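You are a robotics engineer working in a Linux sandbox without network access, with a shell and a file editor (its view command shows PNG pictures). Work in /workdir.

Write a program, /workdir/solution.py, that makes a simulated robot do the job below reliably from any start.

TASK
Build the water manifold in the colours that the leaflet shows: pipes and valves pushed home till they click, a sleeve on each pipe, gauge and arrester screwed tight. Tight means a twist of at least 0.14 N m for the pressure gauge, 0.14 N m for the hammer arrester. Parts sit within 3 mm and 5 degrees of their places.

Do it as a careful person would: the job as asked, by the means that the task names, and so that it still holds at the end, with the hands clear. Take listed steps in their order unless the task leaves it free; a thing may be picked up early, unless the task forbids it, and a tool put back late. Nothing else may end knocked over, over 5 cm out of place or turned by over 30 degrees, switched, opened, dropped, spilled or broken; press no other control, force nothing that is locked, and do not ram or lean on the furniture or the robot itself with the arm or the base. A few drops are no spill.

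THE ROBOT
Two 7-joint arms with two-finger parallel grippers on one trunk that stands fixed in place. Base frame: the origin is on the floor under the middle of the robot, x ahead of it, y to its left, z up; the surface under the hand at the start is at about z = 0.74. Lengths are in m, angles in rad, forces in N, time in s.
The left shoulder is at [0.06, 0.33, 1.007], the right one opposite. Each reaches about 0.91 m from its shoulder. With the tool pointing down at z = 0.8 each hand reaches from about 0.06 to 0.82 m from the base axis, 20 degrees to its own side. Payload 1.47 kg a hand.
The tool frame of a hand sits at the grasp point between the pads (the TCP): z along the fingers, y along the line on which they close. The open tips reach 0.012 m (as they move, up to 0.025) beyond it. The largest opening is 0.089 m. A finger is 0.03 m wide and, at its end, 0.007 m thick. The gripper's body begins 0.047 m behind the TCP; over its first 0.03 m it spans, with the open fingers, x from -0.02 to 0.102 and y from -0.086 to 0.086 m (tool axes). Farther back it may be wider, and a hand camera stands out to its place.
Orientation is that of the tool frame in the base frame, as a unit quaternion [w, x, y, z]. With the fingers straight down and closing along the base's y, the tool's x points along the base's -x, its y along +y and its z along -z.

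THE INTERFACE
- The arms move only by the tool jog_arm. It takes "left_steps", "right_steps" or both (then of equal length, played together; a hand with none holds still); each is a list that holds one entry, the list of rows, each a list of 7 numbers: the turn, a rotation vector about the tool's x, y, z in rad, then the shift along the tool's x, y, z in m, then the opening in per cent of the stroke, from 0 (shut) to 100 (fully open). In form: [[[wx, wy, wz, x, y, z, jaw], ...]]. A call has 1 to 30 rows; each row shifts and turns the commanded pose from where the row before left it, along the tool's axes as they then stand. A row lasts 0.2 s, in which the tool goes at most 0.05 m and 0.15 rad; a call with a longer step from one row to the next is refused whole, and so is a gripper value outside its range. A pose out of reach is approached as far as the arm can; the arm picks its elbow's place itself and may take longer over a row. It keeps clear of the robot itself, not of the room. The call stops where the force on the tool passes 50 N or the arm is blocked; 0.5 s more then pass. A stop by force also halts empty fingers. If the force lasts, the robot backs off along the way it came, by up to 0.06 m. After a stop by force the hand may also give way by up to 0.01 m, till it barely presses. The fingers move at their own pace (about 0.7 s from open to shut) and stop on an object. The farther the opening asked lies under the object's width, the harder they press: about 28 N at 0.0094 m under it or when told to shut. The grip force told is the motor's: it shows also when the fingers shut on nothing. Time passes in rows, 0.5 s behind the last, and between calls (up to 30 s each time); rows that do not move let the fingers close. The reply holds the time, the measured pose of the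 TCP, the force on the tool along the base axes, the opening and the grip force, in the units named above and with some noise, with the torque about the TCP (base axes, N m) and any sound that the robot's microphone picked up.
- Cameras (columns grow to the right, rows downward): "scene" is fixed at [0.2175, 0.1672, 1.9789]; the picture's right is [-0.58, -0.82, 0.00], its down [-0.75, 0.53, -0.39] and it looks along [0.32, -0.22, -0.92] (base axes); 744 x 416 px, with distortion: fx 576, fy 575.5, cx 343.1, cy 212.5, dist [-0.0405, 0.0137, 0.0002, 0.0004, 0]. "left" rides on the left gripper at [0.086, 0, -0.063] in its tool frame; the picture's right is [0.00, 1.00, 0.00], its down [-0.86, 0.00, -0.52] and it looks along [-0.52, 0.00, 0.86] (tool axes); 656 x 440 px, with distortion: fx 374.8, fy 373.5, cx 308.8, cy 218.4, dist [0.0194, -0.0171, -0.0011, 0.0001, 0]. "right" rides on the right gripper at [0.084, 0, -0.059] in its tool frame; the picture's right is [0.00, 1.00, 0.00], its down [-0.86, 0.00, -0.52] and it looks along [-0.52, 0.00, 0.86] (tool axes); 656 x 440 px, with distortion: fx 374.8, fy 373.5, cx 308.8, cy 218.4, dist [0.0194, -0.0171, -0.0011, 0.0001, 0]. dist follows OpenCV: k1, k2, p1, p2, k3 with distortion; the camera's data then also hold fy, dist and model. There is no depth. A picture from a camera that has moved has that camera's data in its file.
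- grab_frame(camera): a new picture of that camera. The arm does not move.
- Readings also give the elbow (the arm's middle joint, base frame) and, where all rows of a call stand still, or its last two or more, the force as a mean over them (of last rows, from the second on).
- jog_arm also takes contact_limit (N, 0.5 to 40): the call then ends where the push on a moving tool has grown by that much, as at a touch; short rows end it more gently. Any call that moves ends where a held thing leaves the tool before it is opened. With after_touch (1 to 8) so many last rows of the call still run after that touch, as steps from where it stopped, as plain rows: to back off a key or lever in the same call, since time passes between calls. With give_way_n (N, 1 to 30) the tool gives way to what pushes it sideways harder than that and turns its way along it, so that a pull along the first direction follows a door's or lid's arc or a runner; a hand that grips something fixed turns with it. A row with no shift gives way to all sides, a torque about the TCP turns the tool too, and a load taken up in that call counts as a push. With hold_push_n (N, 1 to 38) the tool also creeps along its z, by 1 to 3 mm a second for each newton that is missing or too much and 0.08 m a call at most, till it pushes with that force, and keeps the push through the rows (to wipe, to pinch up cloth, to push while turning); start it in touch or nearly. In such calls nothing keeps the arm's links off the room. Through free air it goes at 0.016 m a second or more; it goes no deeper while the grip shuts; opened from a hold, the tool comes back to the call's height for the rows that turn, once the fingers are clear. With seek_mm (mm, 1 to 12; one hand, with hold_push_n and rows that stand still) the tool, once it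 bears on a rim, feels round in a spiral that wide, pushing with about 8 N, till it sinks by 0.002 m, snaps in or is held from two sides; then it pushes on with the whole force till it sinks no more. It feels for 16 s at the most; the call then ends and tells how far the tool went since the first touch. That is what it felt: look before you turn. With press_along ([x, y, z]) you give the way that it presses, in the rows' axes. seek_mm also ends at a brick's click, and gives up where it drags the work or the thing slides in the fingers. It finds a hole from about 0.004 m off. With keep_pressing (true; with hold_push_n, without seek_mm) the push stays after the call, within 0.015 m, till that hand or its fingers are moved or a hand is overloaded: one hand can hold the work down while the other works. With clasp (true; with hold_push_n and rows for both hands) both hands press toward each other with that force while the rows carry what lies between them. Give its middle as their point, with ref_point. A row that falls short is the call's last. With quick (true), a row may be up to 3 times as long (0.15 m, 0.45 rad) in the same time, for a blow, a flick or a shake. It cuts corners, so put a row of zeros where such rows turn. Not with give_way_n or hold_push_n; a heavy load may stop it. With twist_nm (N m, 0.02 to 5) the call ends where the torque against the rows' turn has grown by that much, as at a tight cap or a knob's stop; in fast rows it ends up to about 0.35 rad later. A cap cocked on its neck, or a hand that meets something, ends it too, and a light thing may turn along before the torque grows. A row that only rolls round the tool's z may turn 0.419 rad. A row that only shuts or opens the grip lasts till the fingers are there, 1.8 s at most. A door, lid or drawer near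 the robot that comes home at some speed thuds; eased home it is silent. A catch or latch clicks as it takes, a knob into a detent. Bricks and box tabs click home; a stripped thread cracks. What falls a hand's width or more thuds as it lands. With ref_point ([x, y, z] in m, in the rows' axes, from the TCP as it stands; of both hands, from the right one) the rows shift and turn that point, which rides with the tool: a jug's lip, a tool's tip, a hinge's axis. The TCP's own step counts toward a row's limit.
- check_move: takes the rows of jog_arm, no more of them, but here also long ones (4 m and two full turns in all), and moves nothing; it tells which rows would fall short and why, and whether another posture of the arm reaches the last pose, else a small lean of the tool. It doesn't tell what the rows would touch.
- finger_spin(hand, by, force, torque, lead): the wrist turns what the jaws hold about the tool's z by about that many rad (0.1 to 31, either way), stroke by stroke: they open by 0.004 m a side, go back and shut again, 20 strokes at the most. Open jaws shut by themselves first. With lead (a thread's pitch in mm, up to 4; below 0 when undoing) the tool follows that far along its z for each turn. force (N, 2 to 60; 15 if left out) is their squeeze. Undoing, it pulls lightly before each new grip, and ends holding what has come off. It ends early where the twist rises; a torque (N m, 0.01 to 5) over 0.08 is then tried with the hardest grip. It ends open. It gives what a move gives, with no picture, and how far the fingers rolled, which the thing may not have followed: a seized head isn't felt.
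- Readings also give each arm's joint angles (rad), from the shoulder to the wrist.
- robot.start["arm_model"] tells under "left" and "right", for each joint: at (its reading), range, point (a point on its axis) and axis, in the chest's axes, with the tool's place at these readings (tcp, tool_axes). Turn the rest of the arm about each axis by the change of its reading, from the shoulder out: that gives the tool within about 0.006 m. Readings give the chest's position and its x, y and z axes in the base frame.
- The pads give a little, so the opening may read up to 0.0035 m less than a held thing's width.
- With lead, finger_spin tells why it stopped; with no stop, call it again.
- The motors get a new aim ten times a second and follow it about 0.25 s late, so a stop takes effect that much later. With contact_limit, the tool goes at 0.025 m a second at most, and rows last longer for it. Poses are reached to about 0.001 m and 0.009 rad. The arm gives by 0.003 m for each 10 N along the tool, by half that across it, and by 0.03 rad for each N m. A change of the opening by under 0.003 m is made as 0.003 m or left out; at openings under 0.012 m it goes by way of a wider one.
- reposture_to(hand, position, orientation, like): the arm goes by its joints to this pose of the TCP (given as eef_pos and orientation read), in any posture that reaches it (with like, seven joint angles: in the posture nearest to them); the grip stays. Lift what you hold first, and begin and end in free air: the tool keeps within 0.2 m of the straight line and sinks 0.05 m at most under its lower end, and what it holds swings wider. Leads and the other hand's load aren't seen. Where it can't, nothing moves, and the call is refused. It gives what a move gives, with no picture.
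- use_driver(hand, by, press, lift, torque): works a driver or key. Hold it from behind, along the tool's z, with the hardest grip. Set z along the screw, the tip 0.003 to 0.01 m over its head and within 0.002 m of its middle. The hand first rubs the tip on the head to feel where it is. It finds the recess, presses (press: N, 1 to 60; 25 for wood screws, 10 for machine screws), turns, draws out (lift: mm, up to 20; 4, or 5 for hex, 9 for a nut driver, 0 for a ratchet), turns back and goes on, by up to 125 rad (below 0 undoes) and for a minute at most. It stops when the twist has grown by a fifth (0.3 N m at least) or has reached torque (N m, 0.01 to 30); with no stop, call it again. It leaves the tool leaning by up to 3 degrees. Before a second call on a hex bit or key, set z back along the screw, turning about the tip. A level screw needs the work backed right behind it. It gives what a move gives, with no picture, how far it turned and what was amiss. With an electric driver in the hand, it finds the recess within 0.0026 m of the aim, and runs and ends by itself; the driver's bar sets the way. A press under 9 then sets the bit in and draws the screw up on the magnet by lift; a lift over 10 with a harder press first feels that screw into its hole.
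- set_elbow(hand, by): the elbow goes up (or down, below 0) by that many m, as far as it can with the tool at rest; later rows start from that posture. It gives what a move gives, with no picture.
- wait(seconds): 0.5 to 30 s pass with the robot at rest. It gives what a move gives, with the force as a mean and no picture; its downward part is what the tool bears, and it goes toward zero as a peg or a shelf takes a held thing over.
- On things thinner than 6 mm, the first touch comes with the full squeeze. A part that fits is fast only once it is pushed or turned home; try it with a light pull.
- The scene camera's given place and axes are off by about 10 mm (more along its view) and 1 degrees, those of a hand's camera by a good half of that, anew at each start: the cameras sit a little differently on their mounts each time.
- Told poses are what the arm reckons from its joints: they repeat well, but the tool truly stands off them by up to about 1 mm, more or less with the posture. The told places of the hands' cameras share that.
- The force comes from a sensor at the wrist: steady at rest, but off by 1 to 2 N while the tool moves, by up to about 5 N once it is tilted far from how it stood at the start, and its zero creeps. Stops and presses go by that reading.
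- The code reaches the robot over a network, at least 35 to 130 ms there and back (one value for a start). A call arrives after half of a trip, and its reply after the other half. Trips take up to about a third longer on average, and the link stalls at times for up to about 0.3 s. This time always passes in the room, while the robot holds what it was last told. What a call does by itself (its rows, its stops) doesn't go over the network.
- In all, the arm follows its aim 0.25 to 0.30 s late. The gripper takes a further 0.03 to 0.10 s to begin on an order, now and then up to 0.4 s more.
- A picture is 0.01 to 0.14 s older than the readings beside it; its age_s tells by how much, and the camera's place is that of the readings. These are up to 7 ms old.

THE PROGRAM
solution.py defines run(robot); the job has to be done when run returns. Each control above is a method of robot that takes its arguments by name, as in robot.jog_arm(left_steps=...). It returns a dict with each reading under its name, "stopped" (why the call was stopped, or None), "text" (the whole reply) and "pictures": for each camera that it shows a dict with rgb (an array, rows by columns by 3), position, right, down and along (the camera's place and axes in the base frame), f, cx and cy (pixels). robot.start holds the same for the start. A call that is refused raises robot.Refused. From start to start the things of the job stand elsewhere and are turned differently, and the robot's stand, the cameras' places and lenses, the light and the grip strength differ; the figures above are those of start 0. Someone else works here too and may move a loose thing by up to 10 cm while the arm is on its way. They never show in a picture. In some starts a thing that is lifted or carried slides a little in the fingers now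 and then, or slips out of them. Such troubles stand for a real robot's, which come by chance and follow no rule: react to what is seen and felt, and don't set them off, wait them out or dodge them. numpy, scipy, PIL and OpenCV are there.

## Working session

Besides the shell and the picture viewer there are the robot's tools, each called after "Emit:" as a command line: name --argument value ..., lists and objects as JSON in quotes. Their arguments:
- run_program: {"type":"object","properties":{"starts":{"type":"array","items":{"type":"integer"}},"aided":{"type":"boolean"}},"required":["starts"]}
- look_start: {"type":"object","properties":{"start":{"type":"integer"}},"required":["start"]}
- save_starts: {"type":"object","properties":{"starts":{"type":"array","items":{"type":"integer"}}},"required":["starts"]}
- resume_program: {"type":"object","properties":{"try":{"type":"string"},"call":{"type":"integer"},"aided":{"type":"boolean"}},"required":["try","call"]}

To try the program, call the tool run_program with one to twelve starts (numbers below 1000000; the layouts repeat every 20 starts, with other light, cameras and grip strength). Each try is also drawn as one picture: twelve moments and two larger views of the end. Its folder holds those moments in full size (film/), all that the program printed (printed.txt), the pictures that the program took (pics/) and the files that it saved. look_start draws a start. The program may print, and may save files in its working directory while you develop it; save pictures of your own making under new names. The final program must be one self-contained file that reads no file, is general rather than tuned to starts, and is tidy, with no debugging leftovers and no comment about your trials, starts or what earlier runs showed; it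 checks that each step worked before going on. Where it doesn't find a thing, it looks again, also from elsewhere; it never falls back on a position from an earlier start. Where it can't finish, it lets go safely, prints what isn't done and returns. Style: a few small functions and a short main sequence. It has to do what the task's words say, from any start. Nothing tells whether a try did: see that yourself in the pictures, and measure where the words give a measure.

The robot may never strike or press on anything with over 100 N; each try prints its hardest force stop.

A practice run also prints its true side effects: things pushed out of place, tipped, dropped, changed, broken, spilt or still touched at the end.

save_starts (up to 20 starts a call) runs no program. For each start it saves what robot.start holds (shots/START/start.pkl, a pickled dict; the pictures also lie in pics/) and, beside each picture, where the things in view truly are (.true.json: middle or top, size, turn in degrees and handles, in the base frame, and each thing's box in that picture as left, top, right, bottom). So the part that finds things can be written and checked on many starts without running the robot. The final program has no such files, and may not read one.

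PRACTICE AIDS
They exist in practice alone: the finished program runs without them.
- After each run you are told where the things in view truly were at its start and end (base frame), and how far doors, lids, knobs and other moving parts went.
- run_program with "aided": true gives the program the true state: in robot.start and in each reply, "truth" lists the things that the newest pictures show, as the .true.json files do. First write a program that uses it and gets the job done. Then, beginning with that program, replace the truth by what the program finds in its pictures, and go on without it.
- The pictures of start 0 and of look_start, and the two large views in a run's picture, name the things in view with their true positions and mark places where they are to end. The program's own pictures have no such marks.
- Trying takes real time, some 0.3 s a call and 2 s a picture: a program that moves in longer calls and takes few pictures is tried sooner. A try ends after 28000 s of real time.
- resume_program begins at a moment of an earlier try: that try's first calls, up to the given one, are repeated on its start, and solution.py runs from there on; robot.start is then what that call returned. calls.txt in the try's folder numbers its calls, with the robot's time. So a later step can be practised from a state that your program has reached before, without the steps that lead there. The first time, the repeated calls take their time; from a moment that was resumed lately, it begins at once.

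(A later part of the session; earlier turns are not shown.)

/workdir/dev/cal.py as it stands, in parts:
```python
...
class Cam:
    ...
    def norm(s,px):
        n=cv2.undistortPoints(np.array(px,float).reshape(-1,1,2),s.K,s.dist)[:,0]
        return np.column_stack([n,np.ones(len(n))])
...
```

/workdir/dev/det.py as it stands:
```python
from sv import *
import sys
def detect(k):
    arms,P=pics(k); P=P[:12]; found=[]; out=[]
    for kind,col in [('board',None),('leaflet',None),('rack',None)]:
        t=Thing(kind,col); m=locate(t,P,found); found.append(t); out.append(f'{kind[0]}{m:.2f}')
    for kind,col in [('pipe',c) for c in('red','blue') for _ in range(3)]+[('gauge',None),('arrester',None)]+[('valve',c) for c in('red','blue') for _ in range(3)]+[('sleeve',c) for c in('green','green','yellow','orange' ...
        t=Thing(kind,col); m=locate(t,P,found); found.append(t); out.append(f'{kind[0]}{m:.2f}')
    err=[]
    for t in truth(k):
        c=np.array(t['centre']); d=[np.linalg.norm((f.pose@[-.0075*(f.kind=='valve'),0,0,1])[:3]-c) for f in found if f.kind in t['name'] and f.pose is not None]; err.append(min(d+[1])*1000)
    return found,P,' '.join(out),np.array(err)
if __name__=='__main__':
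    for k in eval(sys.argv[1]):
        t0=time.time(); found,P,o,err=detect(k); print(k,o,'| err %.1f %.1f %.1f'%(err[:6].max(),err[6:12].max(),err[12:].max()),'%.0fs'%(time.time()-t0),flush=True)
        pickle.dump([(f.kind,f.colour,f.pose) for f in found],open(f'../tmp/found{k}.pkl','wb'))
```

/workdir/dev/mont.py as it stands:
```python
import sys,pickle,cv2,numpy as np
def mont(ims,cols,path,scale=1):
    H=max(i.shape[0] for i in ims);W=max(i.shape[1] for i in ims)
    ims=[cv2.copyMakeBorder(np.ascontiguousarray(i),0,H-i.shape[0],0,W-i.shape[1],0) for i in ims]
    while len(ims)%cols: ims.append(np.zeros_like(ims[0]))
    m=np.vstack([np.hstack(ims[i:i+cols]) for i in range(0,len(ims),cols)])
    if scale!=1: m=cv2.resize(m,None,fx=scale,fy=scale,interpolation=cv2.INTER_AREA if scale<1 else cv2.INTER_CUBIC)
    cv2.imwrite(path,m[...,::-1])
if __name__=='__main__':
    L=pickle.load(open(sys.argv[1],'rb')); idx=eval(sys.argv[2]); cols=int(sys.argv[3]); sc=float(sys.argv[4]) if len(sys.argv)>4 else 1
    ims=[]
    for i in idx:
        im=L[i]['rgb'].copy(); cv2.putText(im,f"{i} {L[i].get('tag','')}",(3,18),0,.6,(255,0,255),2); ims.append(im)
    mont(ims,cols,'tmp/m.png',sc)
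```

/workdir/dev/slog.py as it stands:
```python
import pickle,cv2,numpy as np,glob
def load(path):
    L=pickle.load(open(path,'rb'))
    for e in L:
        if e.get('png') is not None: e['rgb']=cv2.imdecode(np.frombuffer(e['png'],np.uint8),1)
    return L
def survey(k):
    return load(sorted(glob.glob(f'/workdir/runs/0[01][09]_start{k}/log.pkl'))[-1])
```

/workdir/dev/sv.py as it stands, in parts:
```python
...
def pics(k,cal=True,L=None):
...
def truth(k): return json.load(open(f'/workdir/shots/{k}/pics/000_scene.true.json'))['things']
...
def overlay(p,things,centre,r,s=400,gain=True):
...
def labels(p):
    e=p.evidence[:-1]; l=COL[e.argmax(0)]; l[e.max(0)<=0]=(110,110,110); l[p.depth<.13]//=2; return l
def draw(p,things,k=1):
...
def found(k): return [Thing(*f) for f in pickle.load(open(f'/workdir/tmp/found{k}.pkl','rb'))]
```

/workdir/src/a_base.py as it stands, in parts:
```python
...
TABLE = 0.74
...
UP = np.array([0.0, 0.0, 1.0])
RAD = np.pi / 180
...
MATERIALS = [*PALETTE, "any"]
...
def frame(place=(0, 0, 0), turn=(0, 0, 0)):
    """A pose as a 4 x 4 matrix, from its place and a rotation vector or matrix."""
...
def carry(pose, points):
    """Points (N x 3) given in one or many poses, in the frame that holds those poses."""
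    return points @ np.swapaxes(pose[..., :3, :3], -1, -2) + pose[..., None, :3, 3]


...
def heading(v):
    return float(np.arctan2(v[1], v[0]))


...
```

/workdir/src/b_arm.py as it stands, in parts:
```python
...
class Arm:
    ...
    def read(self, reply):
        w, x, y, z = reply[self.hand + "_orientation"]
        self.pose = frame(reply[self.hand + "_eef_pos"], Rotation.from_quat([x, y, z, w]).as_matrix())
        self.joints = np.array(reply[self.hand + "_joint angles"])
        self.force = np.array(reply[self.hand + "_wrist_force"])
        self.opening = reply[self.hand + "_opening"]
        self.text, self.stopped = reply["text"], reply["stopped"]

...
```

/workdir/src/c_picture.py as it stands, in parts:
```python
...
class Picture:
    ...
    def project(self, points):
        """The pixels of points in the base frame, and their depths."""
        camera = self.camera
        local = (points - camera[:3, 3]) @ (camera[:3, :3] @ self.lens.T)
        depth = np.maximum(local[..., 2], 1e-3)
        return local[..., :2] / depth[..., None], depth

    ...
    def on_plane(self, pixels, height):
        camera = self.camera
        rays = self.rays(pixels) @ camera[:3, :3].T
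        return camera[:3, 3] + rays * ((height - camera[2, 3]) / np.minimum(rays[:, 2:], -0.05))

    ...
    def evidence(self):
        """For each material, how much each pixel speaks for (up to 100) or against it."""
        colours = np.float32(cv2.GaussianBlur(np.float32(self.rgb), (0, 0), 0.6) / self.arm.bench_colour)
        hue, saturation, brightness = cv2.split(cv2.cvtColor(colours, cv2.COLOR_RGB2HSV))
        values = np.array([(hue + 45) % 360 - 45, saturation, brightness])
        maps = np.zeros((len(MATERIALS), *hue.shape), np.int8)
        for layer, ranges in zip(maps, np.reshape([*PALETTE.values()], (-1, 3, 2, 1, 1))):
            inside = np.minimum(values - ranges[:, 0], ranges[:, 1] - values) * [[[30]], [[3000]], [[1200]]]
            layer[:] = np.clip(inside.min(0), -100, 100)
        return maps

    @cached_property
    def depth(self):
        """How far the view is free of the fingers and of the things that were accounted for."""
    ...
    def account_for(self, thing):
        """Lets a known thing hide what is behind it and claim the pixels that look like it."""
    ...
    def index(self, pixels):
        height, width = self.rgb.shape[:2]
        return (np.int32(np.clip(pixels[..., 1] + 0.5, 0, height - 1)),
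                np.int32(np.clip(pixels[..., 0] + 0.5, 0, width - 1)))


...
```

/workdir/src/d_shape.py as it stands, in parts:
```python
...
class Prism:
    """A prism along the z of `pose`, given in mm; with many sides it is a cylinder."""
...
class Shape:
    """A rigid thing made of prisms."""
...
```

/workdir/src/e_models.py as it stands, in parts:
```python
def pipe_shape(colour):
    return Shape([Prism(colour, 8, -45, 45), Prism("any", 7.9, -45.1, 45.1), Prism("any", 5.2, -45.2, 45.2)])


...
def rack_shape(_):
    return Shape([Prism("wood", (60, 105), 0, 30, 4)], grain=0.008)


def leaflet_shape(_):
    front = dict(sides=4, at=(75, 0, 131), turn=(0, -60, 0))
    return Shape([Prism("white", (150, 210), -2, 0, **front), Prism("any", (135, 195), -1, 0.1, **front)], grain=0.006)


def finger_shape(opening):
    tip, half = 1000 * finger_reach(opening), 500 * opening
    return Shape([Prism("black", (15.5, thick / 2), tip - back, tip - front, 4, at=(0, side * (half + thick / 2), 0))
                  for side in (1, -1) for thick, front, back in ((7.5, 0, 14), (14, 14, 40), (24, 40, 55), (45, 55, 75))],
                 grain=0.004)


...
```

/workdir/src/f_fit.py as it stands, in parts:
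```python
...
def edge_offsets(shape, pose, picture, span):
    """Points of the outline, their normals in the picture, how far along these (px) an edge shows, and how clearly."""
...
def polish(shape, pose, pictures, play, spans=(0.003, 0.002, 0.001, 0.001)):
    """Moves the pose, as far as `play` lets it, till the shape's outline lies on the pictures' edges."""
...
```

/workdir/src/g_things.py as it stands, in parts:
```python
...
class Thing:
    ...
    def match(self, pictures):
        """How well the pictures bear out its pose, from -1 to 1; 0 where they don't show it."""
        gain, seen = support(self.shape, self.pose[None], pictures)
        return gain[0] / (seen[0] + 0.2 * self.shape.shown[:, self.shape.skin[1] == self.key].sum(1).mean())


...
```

View /workdir/tmp/m.png

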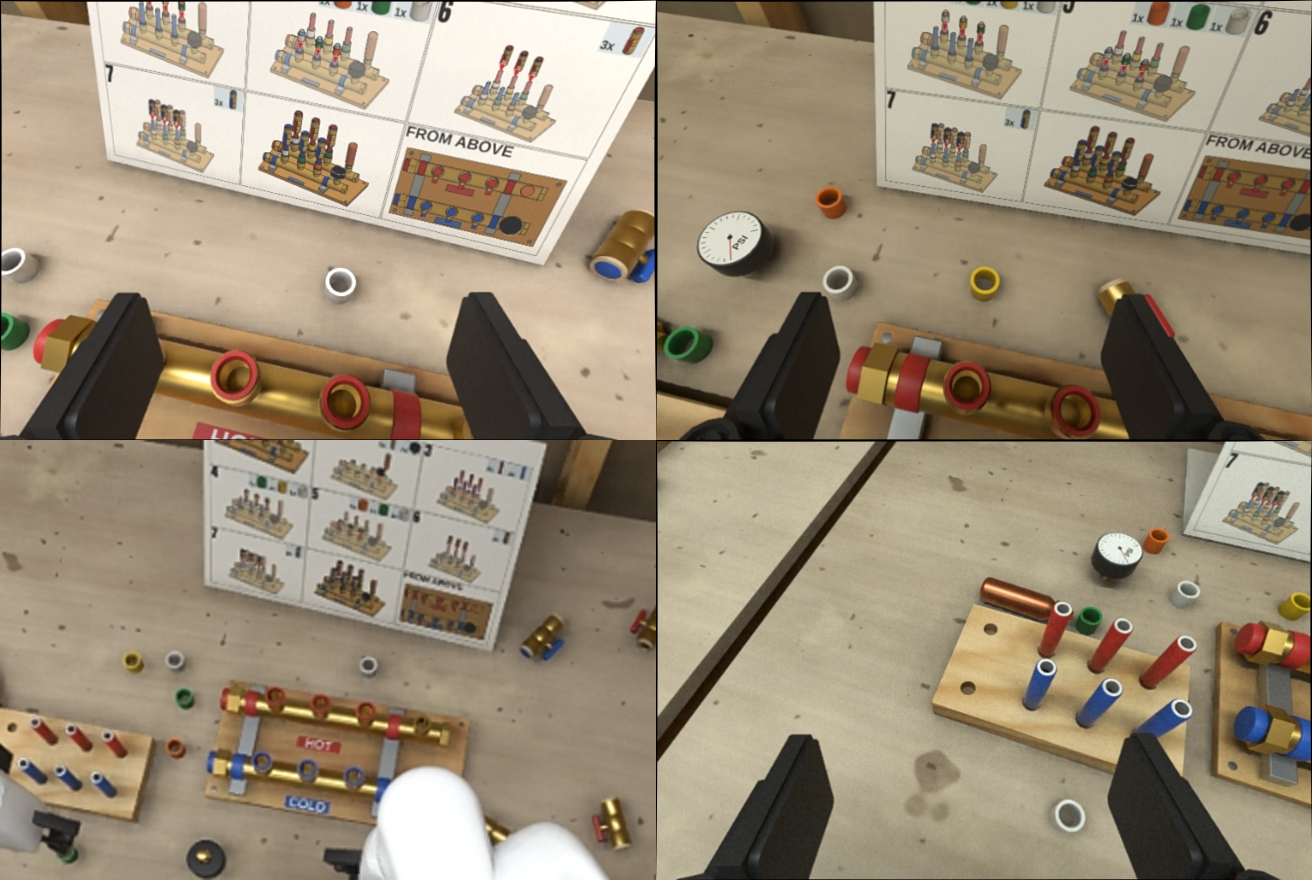

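View /workdir/tmp/l007.png

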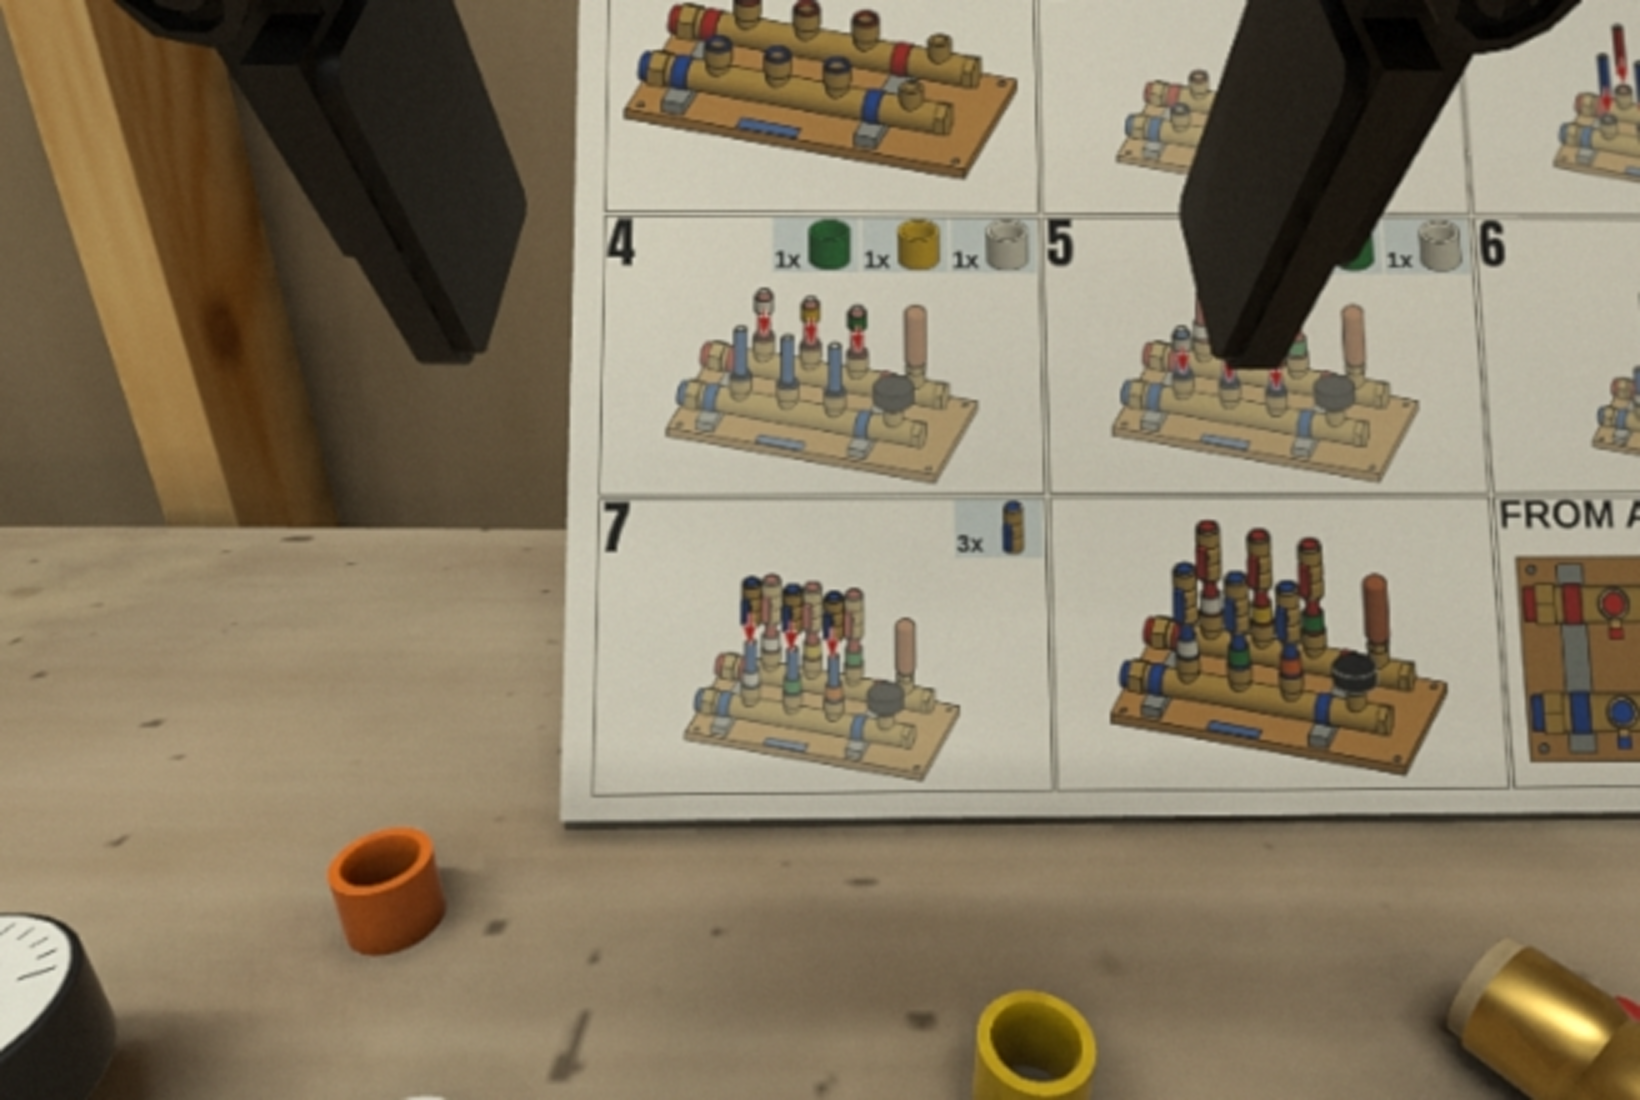

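```bash
cd /workdir/dev && cat > x.py <<'E'
from sv import *
arms,P=pics(2)
c=P[12].on_plane(np.array([[107,160.],[543,264]]),TABLE+.002); print(c*1000, np.linalg.norm(c[0]-c[1]))
mid=c.mean(0); mid[2]=TABLE; yaw=heading(c[0]-c[1])-np.pi/2; print(yaw/RAD)
def rect(p,T,lean,W=460,H=330,k=2):
    u,v=np.meshgrid((np.arange(W*k)+.5)/k-W/2,H-20-(np.arange(H*k)+.5)/k)
    pts=np.stack([v*np.sin(lean),-u,v*np.cos(lean)+2],-1)/1000
    px=p.project(carry(T,pts.reshape(-1,3)))[0].reshape(H*k,W*k,2)
    return cv2.remap(p.rgb,np.float32(px),None,cv2.INTER_CUBIC)
T=frame(mid,yaw*UP)
ims=[]
for lean in (25,30,35):
    a=rect(P[12],T,lean*RAD,k=1);b=rect(P[11],T,lean*RAD,k=1);d=rect(P[8],T,lean*RAD,k=1)
    ims+=[a,a//2+b//2,a//2+d//2]
mont(ims,3,'../tmp/m.png')
E
python3 x.py
```

```text
[[ 861.37  176.41  742.  ]
 [ 833.13 -245.73  742.  ]] 0.42308087011735146
-3.8265668145951413
```

View /workdir/tmp/m.png

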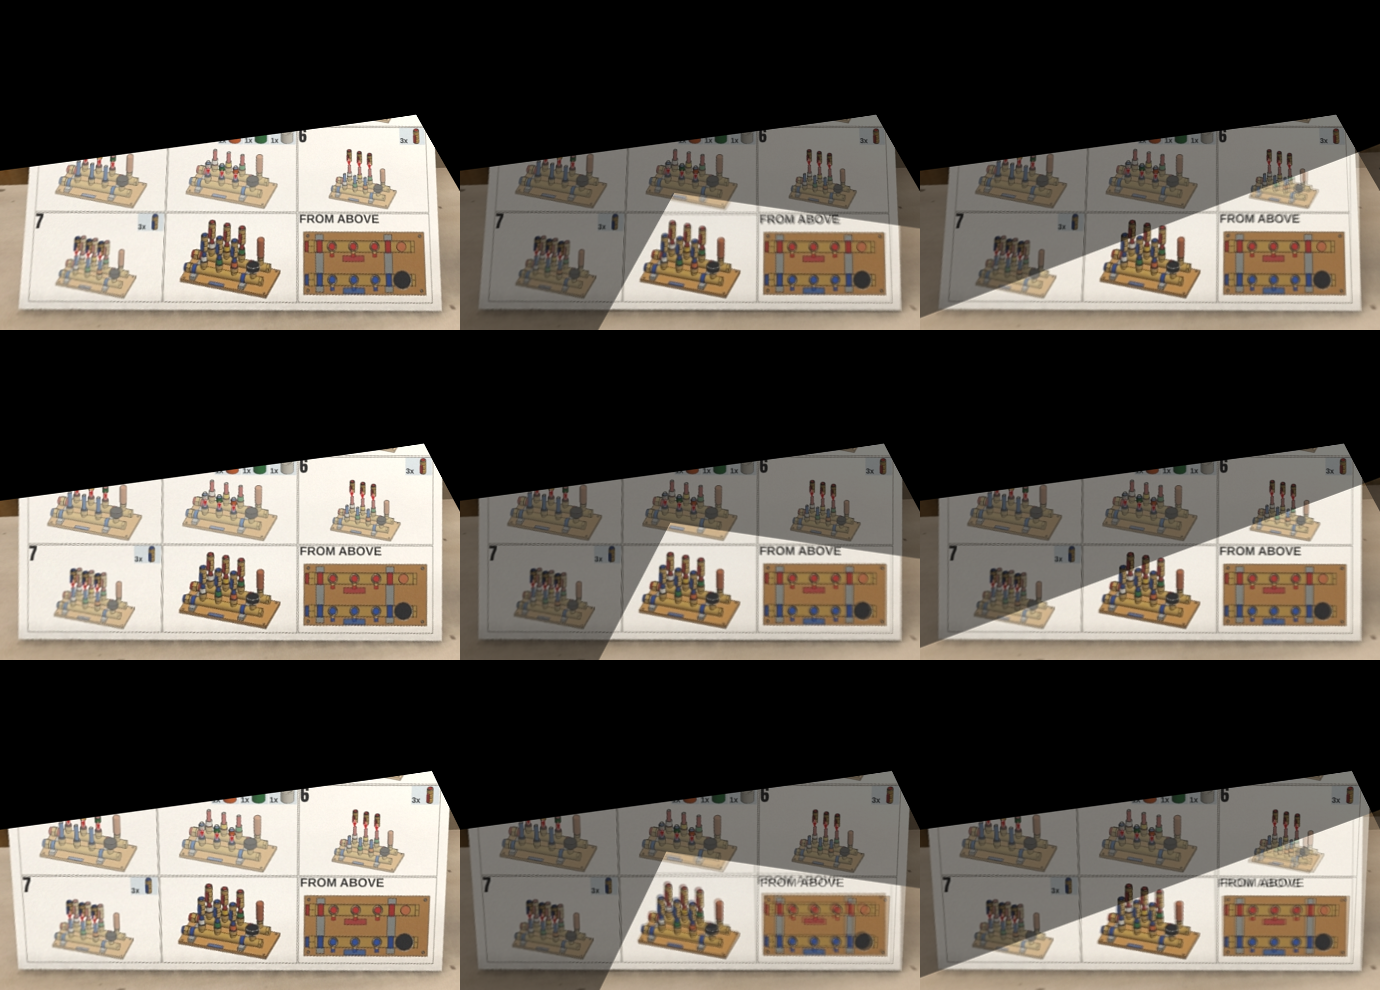

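```bash
cd /workdir/dev && cat > x.py <<'E'
from sv import *
arms,P=pics(2)
c=P[12].on_plane(np.array([[107,160.],[543,264]]),TABLE+.002)
mid=c.mean(0); mid[2]=TABLE; yaw=heading(c[0]-c[1])-np.pi/2
def rect(p,T,lean,W=460,H=130,k=2):
    u,v=np.meshgrid((np.arange(W*k)+.5)/k-W/2,H-20-(np.arange(H*k)+.5)/k)
    pts=np.stack([v*np.sin(lean),-u,v*np.cos(lean)+2],-1)/1000
    px=p.project(carry(T,pts.reshape(-1,3)))[0].reshape(H*k,W*k,2)
    return cv2.remap(p.rgb,np.float32(px),None,cv2.INTER_CUBIC)
T=frame(mid,yaw*UP)
a=rect(P[12],T,30*RAD,k=3,H=220)
b=rect(P[12],T,30*RAD,k=8,W=160,H=130)
for im,k,W,H in((a,3,460,220),(b,8,160,130)):
  for u in range(-220,221,20):
    x=int((u+W/2)*k); cv2.line(im,(x,0),(x,8),(255,0,255)); cv2.putText(im,str(u),(x-10,20),0,.4,(255,0,255))
  for v in range(0,200,20):
    y=int((H-20-v)*k); cv2.line(im,(0,y),(8,y),(255,0,255)); cv2.putText(im,str(v),(10,y+4),0,.4,(255,0,255))
cv2.imwrite('../tmp/m.png',a[...,::-1]);cv2.imwrite('../tmp/m1.png',b[...,::-1])
arms,P=pics(0)
print(P[5].on_plane(np.array([[1187-656,450-440],[1185-656,531-440],[1195-656,536-440.]]),TABLE+.001)*1000)
E
python3 x.py
```

```text
[[1043.29   61.54  741.  ]
 [ 864.3    52.94  741.  ]
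 [ 859.35   40.35  741.  ]]
```

View /workdir/tmp/m.png

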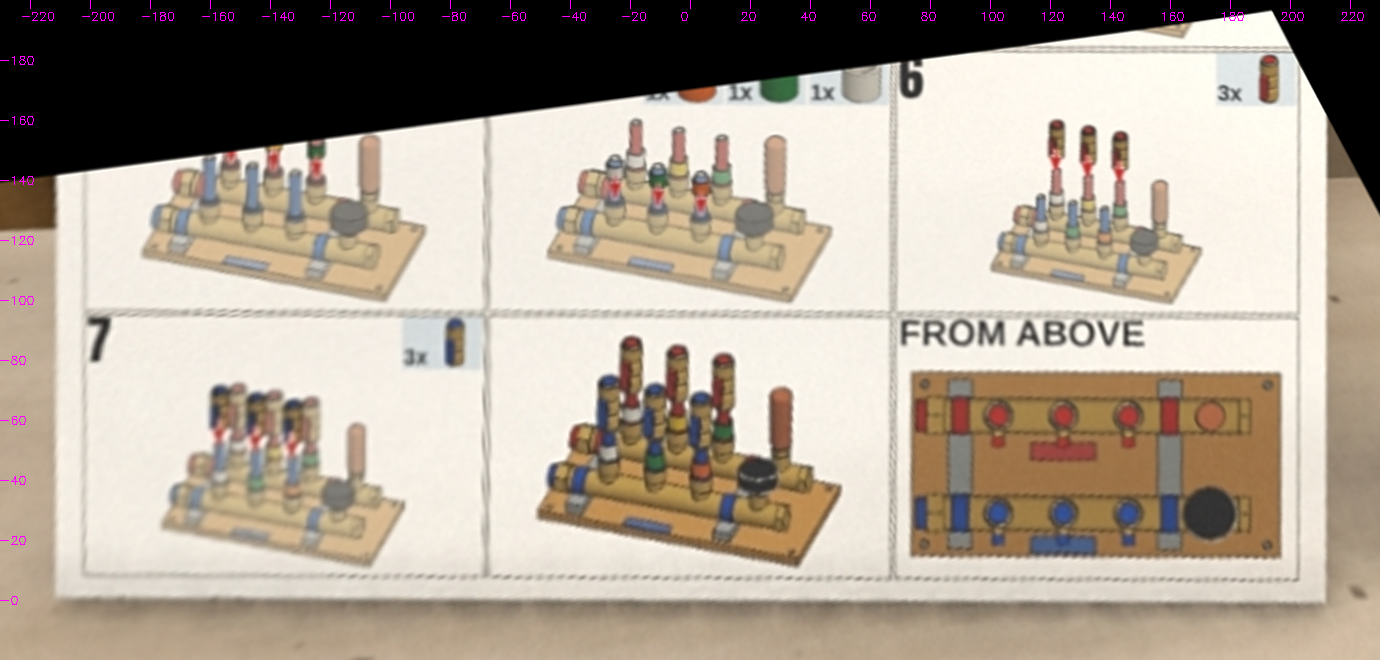

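View /workdir/tmp/m1.png

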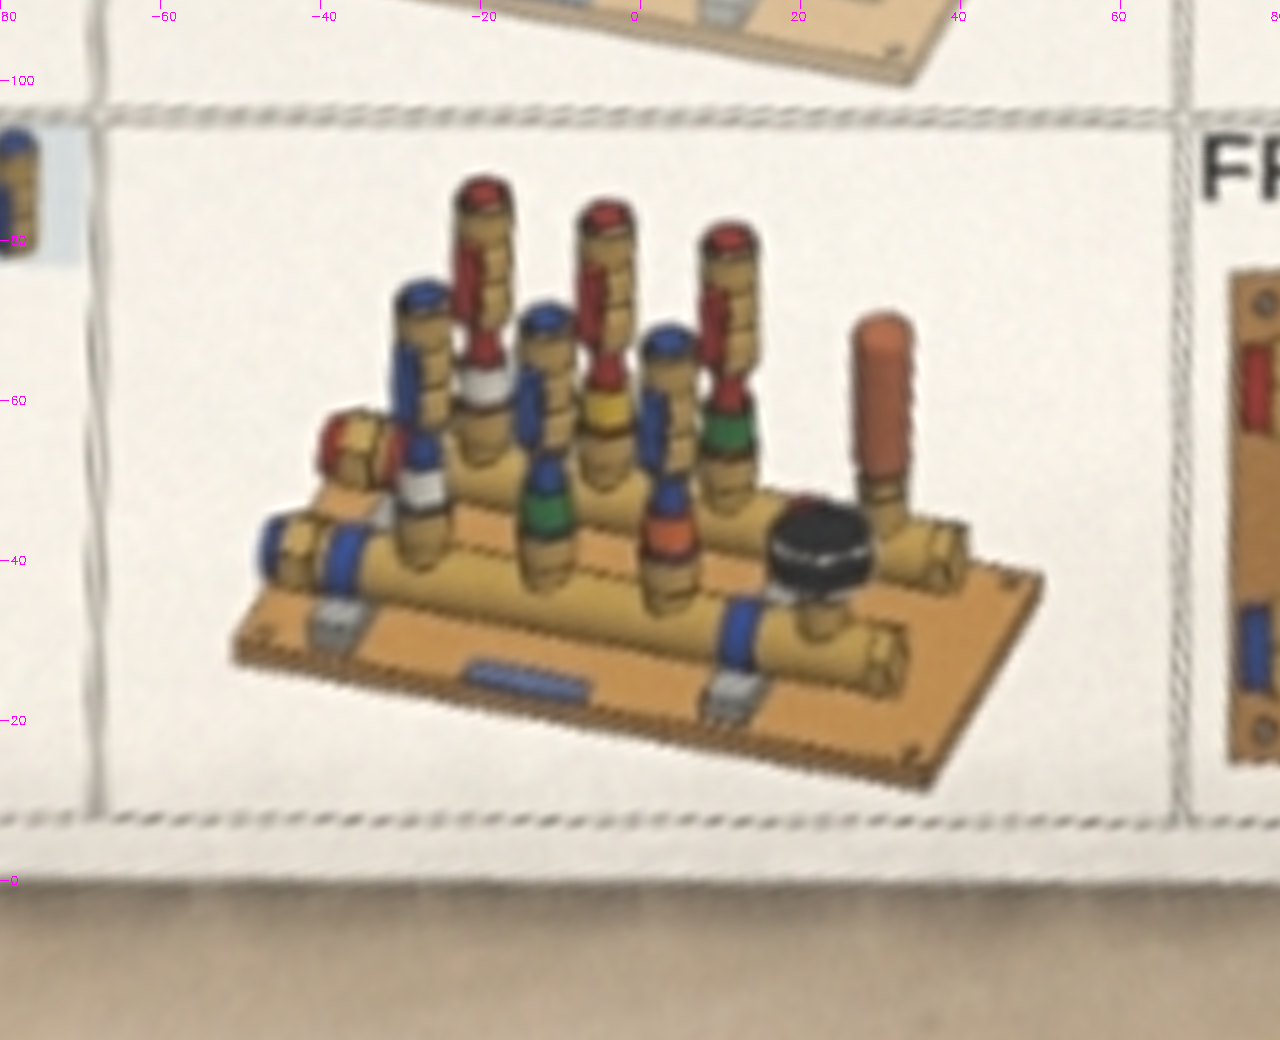

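```bash
cd /workdir/dev && cat > x.py <<'E'
from sv import *
ims=[]
for k in (2,13):
    arms,P=pics(k); F=found(k); r=F[2]
    c=r.pose[:3,3]+[0,0,.06]
    for i in (0,3,4,5):
        p=P[i]; ims.append(overlay(p,[(r.shape,r.pose)],c,.11,s=340))
    for i in (0,3,4,5):
        p=P[i]; rgb=p.rgb; p.evidence; p.depth; p.rgb=labels(p); bc=p.arm.bench_colour; p.arm.bench_colour=np.array((180,170,155.)); ims.append(overlay(p,[],c,.11,s=340)); p.arm.bench_colour=bc
mont(ims,4,'../tmp/m.png')
E
python3 x.py
```

```text
(no output)
```

View /workdir/tmp/m.png

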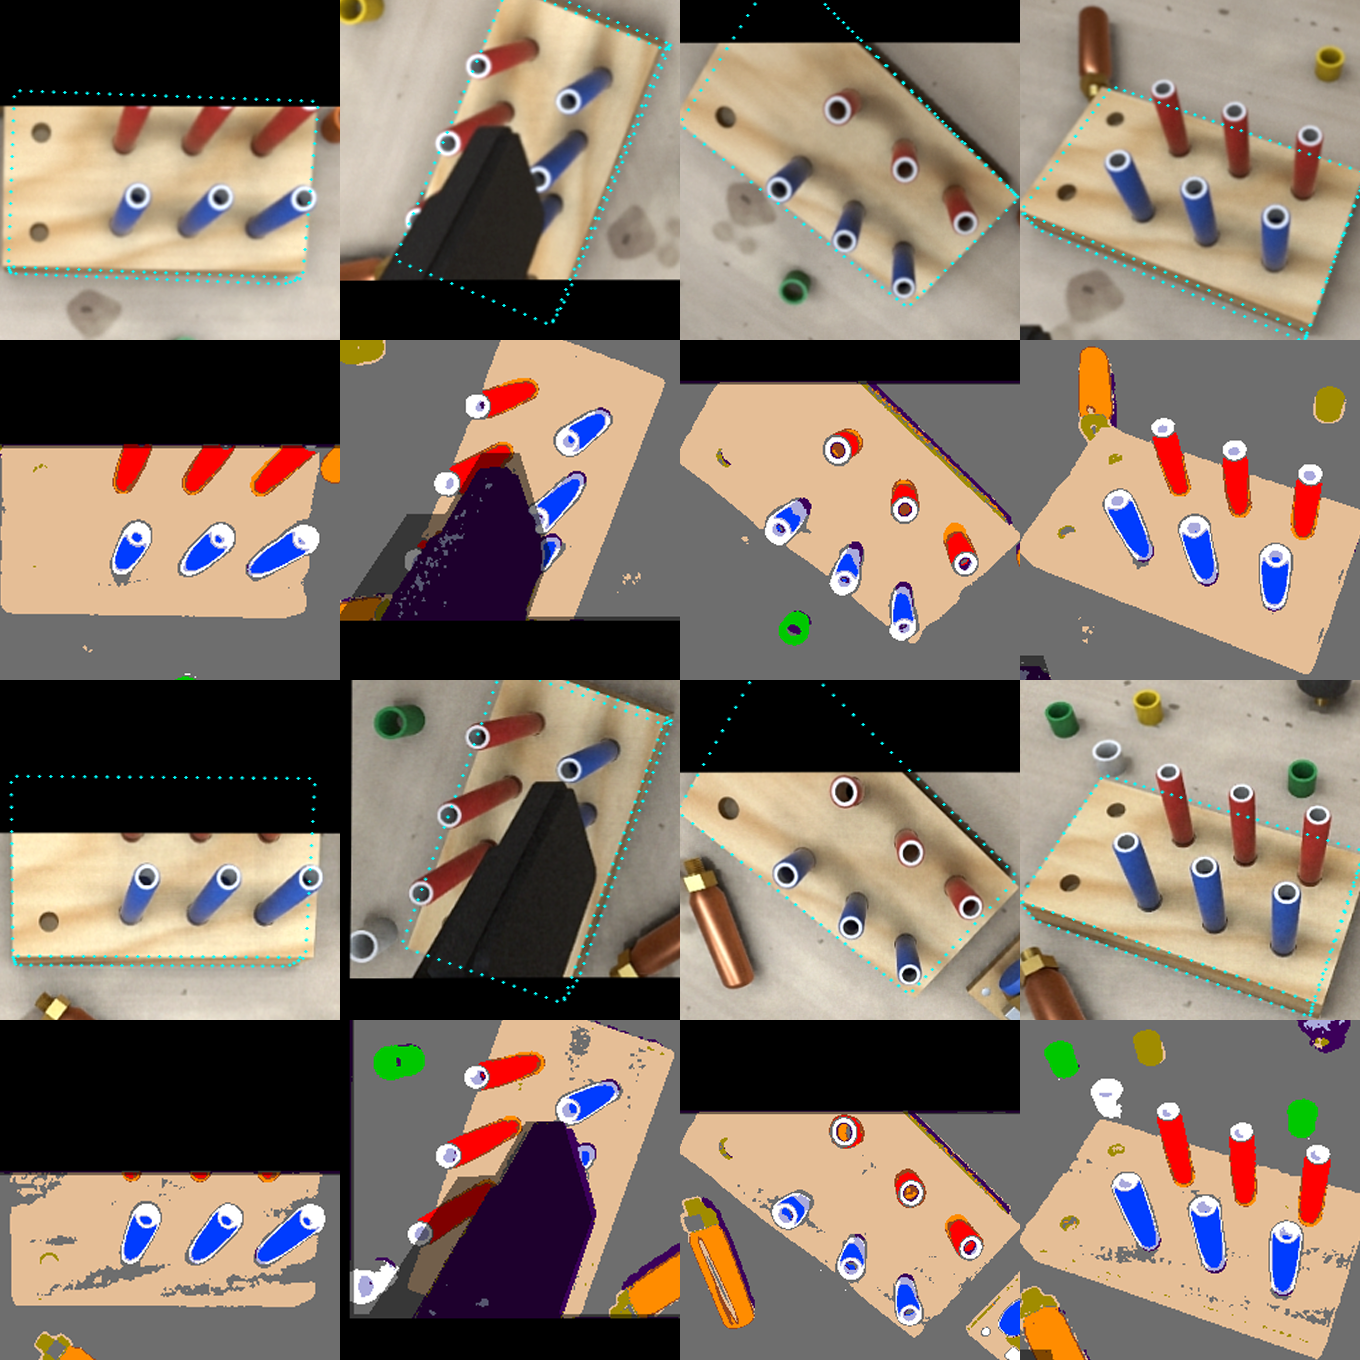

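```bash
cd /workdir && python3 - <<'E'
import re
s=open('src/c_picture.py').read()
s=s.replace("""            layer[:] = np.clip(inside.min(0), -100, 100)
        return maps
""","""            layer[:] = np.clip(inside.min(0), -100, 100)
        blue, grey = maps[MATERIALS.index("blue")], maps[MATERIALS.index("grey")]
        blue[(blue < 0) & (grey > 0)] = 0
        return maps
""")
open('src/c_picture.py','w').write(s)
s=open('src/e_models.py').read()
s=s.replace('''Prism("any", 7.9, -45.1, 45.1)''','''Prism("white", 7.9, -45.1, 45.1)''')
a=s.index('def leaflet_shape'); b=s.index('def finger_shape')
s=s[:a]+'''def on_leaflet(right, up):
    """A point of the leaflet's face, in mm."""
    return up * np.sin(30 * RAD), -right, 2 + up * np.cos(30 * RAD)


def leaflet_shape(_):
    def patch(material, right, up, size, front):
        return Prism(material, size, -2, front, 4, at=on_leaflet(right, up), turn=(0, -60, 0))
    return Shape([patch("white", 0, 150, (150, 211.5), 0), patch("copper", 135, 45.2, (30.8, 61.5), 0.1),
                  Prism("any", (90, 222), 0, 1, 4, at=(95, 0, 0))], grain=0.008)


'''+s[b:]
open('src/e_models.py','w').write(s)
E
cd dev && cat > dims.py <<'E'
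from sv import *
def quality(sh,T,P,play,spans=(.003,.002,.001)):
    T=polish(sh,T,P,play,spans); q=0;n=0
    for p in P:
        pts,nr,off,cl=edge_offsets(sh,T,p,.002)
        if len(pts): q+=(cl*np.exp(-off**2/.8)).sum(); n+=cl.sum()
    return q,n,T
def descend(make,x,cases,play,steps=(2,1,.5)):
    x=np.array(x,float)
    def f(x):
        sh=make(*x); r=[quality(sh,T,P,play) for T,P in cases]; return sum(a[0] for a in r)/sum(a[1] for a in r),[a[2] for a in r]
    best,Ts=f(x)
    for st in steps:
        imp=True
        while imp:
            imp=False
            for i in range(len(x)):
                for s in(1,-1):
                    y=x.copy(); y[i]+=s*st; v,Ts2=f(y)
                    if v>best+1e-4: best,x,imp=v,y,True; cases[:]=[(T,P) for T,(_,P) in zip(Ts2,cases)]; break
        print(st,x,best,flush=True)
    return x
E
cat > x.py <<'E'
from dims import *
cases=[]
for k in (0,2,5,13):
    arms,P=pics(k); F=found(k); r=F[2]
    P=[p for p in P[:12] if r.match([p])>.1]
    for p in P:
        for f in F[3:9]+F[:1]: p.account_for(f)
    cases.append((r.pose,P))
descend(lambda a,b,h:Shape([Prism("wood",(a,b),0,h,4)],grain=.008),(58,106,28),cases,SLIDING)
for (T,P),k in zip(cases,(0,2,5,13)):
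    print(carry(np.linalg.inv(T),np.array([t['centre'] for t in truth(k) if 'pipe' in t['name']])).T*1000)
E
time python3 x.py
```

```text
2 [ 58. 108.  30.] 0.848626535189157
1 [ 58. 108.  30.] 0.8535847717491003
0.5 [ 58. 108.  30.] 0.8535847717491003
[[ 27.64  27.63  27.61 -28.36 -28.37 -28.39]
 [-22.41  25.59  73.59 -22.43  25.57  73.57]
 [ 53.    53.    53.    53.    53.    53.  ]]
[[ 27.55  28.42  28.29 -28.46 -27.59 -27.72]
 [-23.9   24.13  72.14 -24.22  23.81  71.82]
 [ 53.    53.    53.    53.    53.    53.  ]]
[[ 27.42  26.64  26.86 -28.9  -28.68 -29.56]
 [-25.33  23.04  71.3  -25.24  23.02  70.4 ]
 [ 53.    53.    53.    53.    53.    53.  ]]
[[-26.77 -26.7  -26.64  29.23  29.3   29.36]
 [ 25.77 -22.23 -70.23  25.85 -22.15 -70.15]
 [ 53.    53.    53.    53.    53.    53.  ]]
real	0m15.209s
user	0m17.044s
sys	0m1.304s
```

```bash
cd /workdir && sed -i 's/(60, 105), 0, 30, 4/(58, 108), 0, 30, 4/' src/e_models.py && cd dev && (OMP_NUM_THREADS=1 python3 det.py "range(0,10)" > ../tmp/d0.txt & OMP_NUM_THREADS=1 python3 det.py "range(10,20)" > ../tmp/d1.txt; wait); cat ../tmp/d0.txt ../tmp/d1.txt
```

```text
0 b0.48 l0.25 r0.52 p0.38 p0.29 p0.17 p0.51 p0.38 p0.37 g0.78 a0.80 v0.42 v0.45 v0.55 v0.54 v0.68 v0.57 s0.77 s0.72 s0.78 s0.85 s0.81 s0.45 | err 2.4 1.0 1.7 28s
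1 b0.52 l0.49 r0.52 p0.42 p0.34 p0.30 p0.45 p0.36 p0.31 g0.71 a0.62 v0.60 v0.54 v0.52 v0.48 v0.51 v0.34 s0.91 s0.37 s0.54 s0.67 s0.92 s0.89 | err 185.1 3.1 0.9 18s
2 b0.54 l0.37 r0.59 p0.22 p0.28 p0.28 p0.25 p0.21 p0.26 g0.66 a0.75 v0.32 v0.46 v0.57 v0.47 v0.52 v0.66 s0.71 s0.48 s0.72 s0.74 s0.58 s0.52 | err 1.6 1.2 1.7 17s
3 b0.55 l0.53 r0.55 p0.35 p0.38 p0.37 p0.40 p0.37 p0.30 g0.78 a0.78 v0.53 v0.50 v0.51 v0.49 v0.50 v0.46 s0.62 s0.68 s0.72 s0.81 s0.91 s0.83 | err 260.1 2.0 1.8 18s
4 b0.54 l0.44 r0.58 p0.43 p0.37 p0.32 p0.51 p0.38 p0.40 g0.68 a0.72 v0.47 v0.64 v0.46 v0.59 v0.60 v0.65 s0.91 s0.79 s0.74 s0.59 s0.92 s0.75 | err 148.2 1.2 2.0 16s
5 b0.54 l0.50 r0.53 p0.37 p0.26 p0.26 p0.27 p0.33 p0.24 g0.77 a0.80 v0.61 v0.44 v0.41 v0.67 v0.57 v0.72 s0.73 s0.57 s0.82 s0.46 s0.88 s0.74 | err 258.6 2.3 1.8 18s
6 b0.52 l0.39 r0.57 p0.38 p0.32 p0.28 p0.34 p0.36 p0.37 g0.72 a0.72 v0.63 v0.50 v0.64 v0.60 v0.63 v0.55 s0.69 s0.64 s0.55 s0.79 s0.89 s0.81 | err 191.0 2.8 1.8 17s
7 b0.51 l0.32 r0.56 p0.35 p0.34 p0.33 p0.27 p0.24 p0.28 g0.73 a0.77 v0.54 v0.53 v0.66 v0.57 v0.67 v0.54 s0.74 s0.74 s0.80 s0.74 s0.89 s0.48 | err 172.9 2.3 1.3 16s
8 b0.50 l0.22 r0.59 p0.27 p0.24 p0.25 p0.37 p0.37 p0.27 g0.69 a0.71 v0.45 v0.64 v0.36 v0.50 v0.58 v0.33 s0.87 s0.78 s0.80 s0.70 s0.72 s0.38 | err 420.5 2.3 2.2 17s
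9 b0.50 l0.47 r0.59 p0.48 p0.41 p0.34 p0.29 p0.35 p0.40 g0.67 a0.67 v0.47 v0.59 v0.40 v0.57 v0.47 v0.58 s0.58 s0.69 s0.49 s0.67 s0.92 s0.89 | err 221.0 3.0 0.6 18s
10 b0.55 l0.34 r0.55 p0.42 p0.34 p0.29 p0.36 p0.31 p0.34 g0.78 a0.82 v0.48 v0.55 v0.65 v0.45 v0.68 v0.65 s0.74 s0.71 s0.41 s0.69 s0.76 s0.70 | err 1.7 1.4 1.8 27s
11 b0.53 l0.50 r0.54 p0.35 p0.33 p0.36 p0.38 p0.25 p0.41 g0.76 a0.75 v0.56 v0.52 v0.50 v0.58 v0.65 v0.47 s0.72 s0.80 s0.45 s0.50 s0.86 s0.85 | err 209.8 2.6 1.2 18s
12 b0.53 l0.39 r0.53 p0.38 p0.32 p0.15 p0.32 p0.31 p0.17 g0.26 a0.72 v0.63 v0.46 v0.59 v0.61 v0.54 v0.55 s0.79 s0.71 s0.51 s0.77 s0.89 s0.88 | err 90.9 1.5 0.9 17s
13 b0.50 l0.49 r0.49 p0.28 p0.21 p0.28 p0.46 p0.20 p0.24 g0.80 a0.72 v0.43 v0.63 v0.51 v0.45 v0.50 v0.51 s0.79 s0.73 s0.71 s0.57 s0.87 s0.72 | err 172.6 2.6 1.9 18s
14 b0.50 l0.31 r0.51 p0.16 p0.15 p0.22 p0.28 p0.29 p0.29 g0.69 a0.80 v0.53 v0.43 v0.36 v0.50 v0.44 v0.55 s0.86 s0.80 s0.79 s0.76 s0.75 s0.66 | err 2.2 2.0 1.0 17s
15 b0.52 l0.49 r0.45 p0.26 p0.22 p0.29 p0.31 p0.31 p0.37 g0.74 a0.80 v0.53 v0.65 v0.39 v0.51 v0.50 v0.52 s0.83 s0.66 s0.43 s0.71 s0.93 s0.87 | err 84.8 3.2 3.0 18s
16 b0.52 l0.22 r0.56 p0.37 p0.22 p0.40 p0.41 p0.26 p0.27 g0.78 a0.78 v0.53 v0.56 v0.55 v0.53 v0.48 v0.47 s0.65 s0.88 s0.52 s0.68 s0.63 s0.59 | err 199.6 2.4 1.8 18s
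17 b0.51 l0.32 r0.59 p0.31 p0.33 p0.32 p0.32 p0.31 p0.32 g0.77 a0.78 v0.51 v0.49 v0.45 v0.63 v0.54 v0.53 s0.82 s0.68 s0.68 s0.53 s0.81 s0.70 | err 2.0 3.0 0.8 17s
18 b0.54 l0.52 r0.54 p0.30 p0.26 p0.21 p0.38 p0.28 p0.21 g0.70 a0.85 v0.46 v0.51 v0.51 v0.67 v0.69 v0.63 s0.78 s0.68 s0.89 s0.80 s0.88 s0.65 | err 156.9 2.7 1.4 17s
19 b0.51 l0.30 r0.57 p0.41 p0.34 p0.21 p0.43 p0.37 p0.31 g0.73 a0.80 v0.39 v0.54 v0.53 v0.44 v0.52 v0.55 s0.92 s0.60 s0.73 s0.86 s0.75 s0.44 | err 2.1 2.8 2.0 18s
```

```bash
cd /workdir/dev && cat > x.py <<'E'
from sv import *
for k in range(20):
    F=found(k); l=F[1].pose; print(k,l[:2,3],round(heading(l[:3,0])/RAD,1),[f.pose[:3,3].round(3) for f in F[-2:]])
arms,P=pics(1); F=found(1);arms,P2=pics(8); F2=found(8)
mont([draw(P[i],F) for i in (2,5,8)]+[draw(P2[i],F2) for i in (2,5,8)],2,'../tmp/m.png')
E
python3 x.py
```

```text
0 [ 0.86 -0.08] 0.5 [array([0.75, 0.05, 0.75]), array([0.48, 0.13, 0.75])]
1 [ 0.93 -0.05] 36.2 [array([ 0.86, -0.06,  0.75]), array([ 0.87, -0.02,  0.75])]
2 [ 0.85 -0.04] -4.3 [array([0.74, 0.19, 0.75]), array([ 0.77, -0.08,  0.75])]
3 [0.95 0.01] 41.3 [array([ 0.86, -0.05,  0.75]), array([0.85, 0.03, 0.75])]
4 [ 0.92 -0.02] 27.5 [array([ 0.87, -0.01,  0.75]), array([0.87, 0.02, 0.75])]
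5 [ 0.93 -0.02] 32.0 [array([ 0.86, -0.01,  0.75]), array([0.76, 0.04, 0.75])]
6 [ 0.91 -0.01] 17.0 [array([ 0.86, -0.07,  0.75]), array([0.87, 0.01, 0.75])]
7 [0.98 0.11] 34.1 [array([0.92, 0.01, 0.75]), array([0.56, 0.12, 0.75])]
8 [0.86 0.04] -7.7 [array([0.79, 0.16, 0.75]), array([0.88, 0.23, 0.75])]
9 [0.93 0.03] 28.3 [array([ 0.87, -0.03,  0.75]), array([0.87, 0.07, 0.75])]
10 [ 0.81 -0.05] -4.2 [array([0.74, 0.06, 0.75]), array([0.71, 0.24, 0.75])]
11 [ 0.93 -0.04] 21.3 [array([ 0.87, -0.04,  0.75]), array([0.87, 0.01, 0.75])]
12 [0.93 0.09] 36.3 [array([0.85, 0.02, 0.75]), array([0.85, 0.12, 0.75])]
13 [ 0.95 -0.05] 35.5 [array([ 0.87, -0.06,  0.75]), array([0.86, 0.03, 0.75])]
14 [ 0.87 -0.01] 0.4 [array([0.78, 0.34, 0.75]), array([0.72, 0.42, 0.75])]
15 [0.92 0.04] 32.6 [array([ 0.86, -0.02,  0.75]), array([0.86, 0.09, 0.75])]
16 [ 0.82 -0.01] 6.9 [array([0.72, 0.24, 0.75]), array([ 0.86, -0.27,  0.75])]
17 [0.85 0.02] -4.5 [array([0.79, 0.19, 0.75]), array([0.74, 0.41, 0.75])]
18 [ 0.92 -0.06] 35.6 [array([ 0.83, -0.06,  0.75]), array([0.83, 0.02, 0.75])]
19 [ 0.85 -0.11] 2.9 [array([0.73, 0.3 , 0.75]), array([ 0.42, -0.1 ,  0.75])]
```

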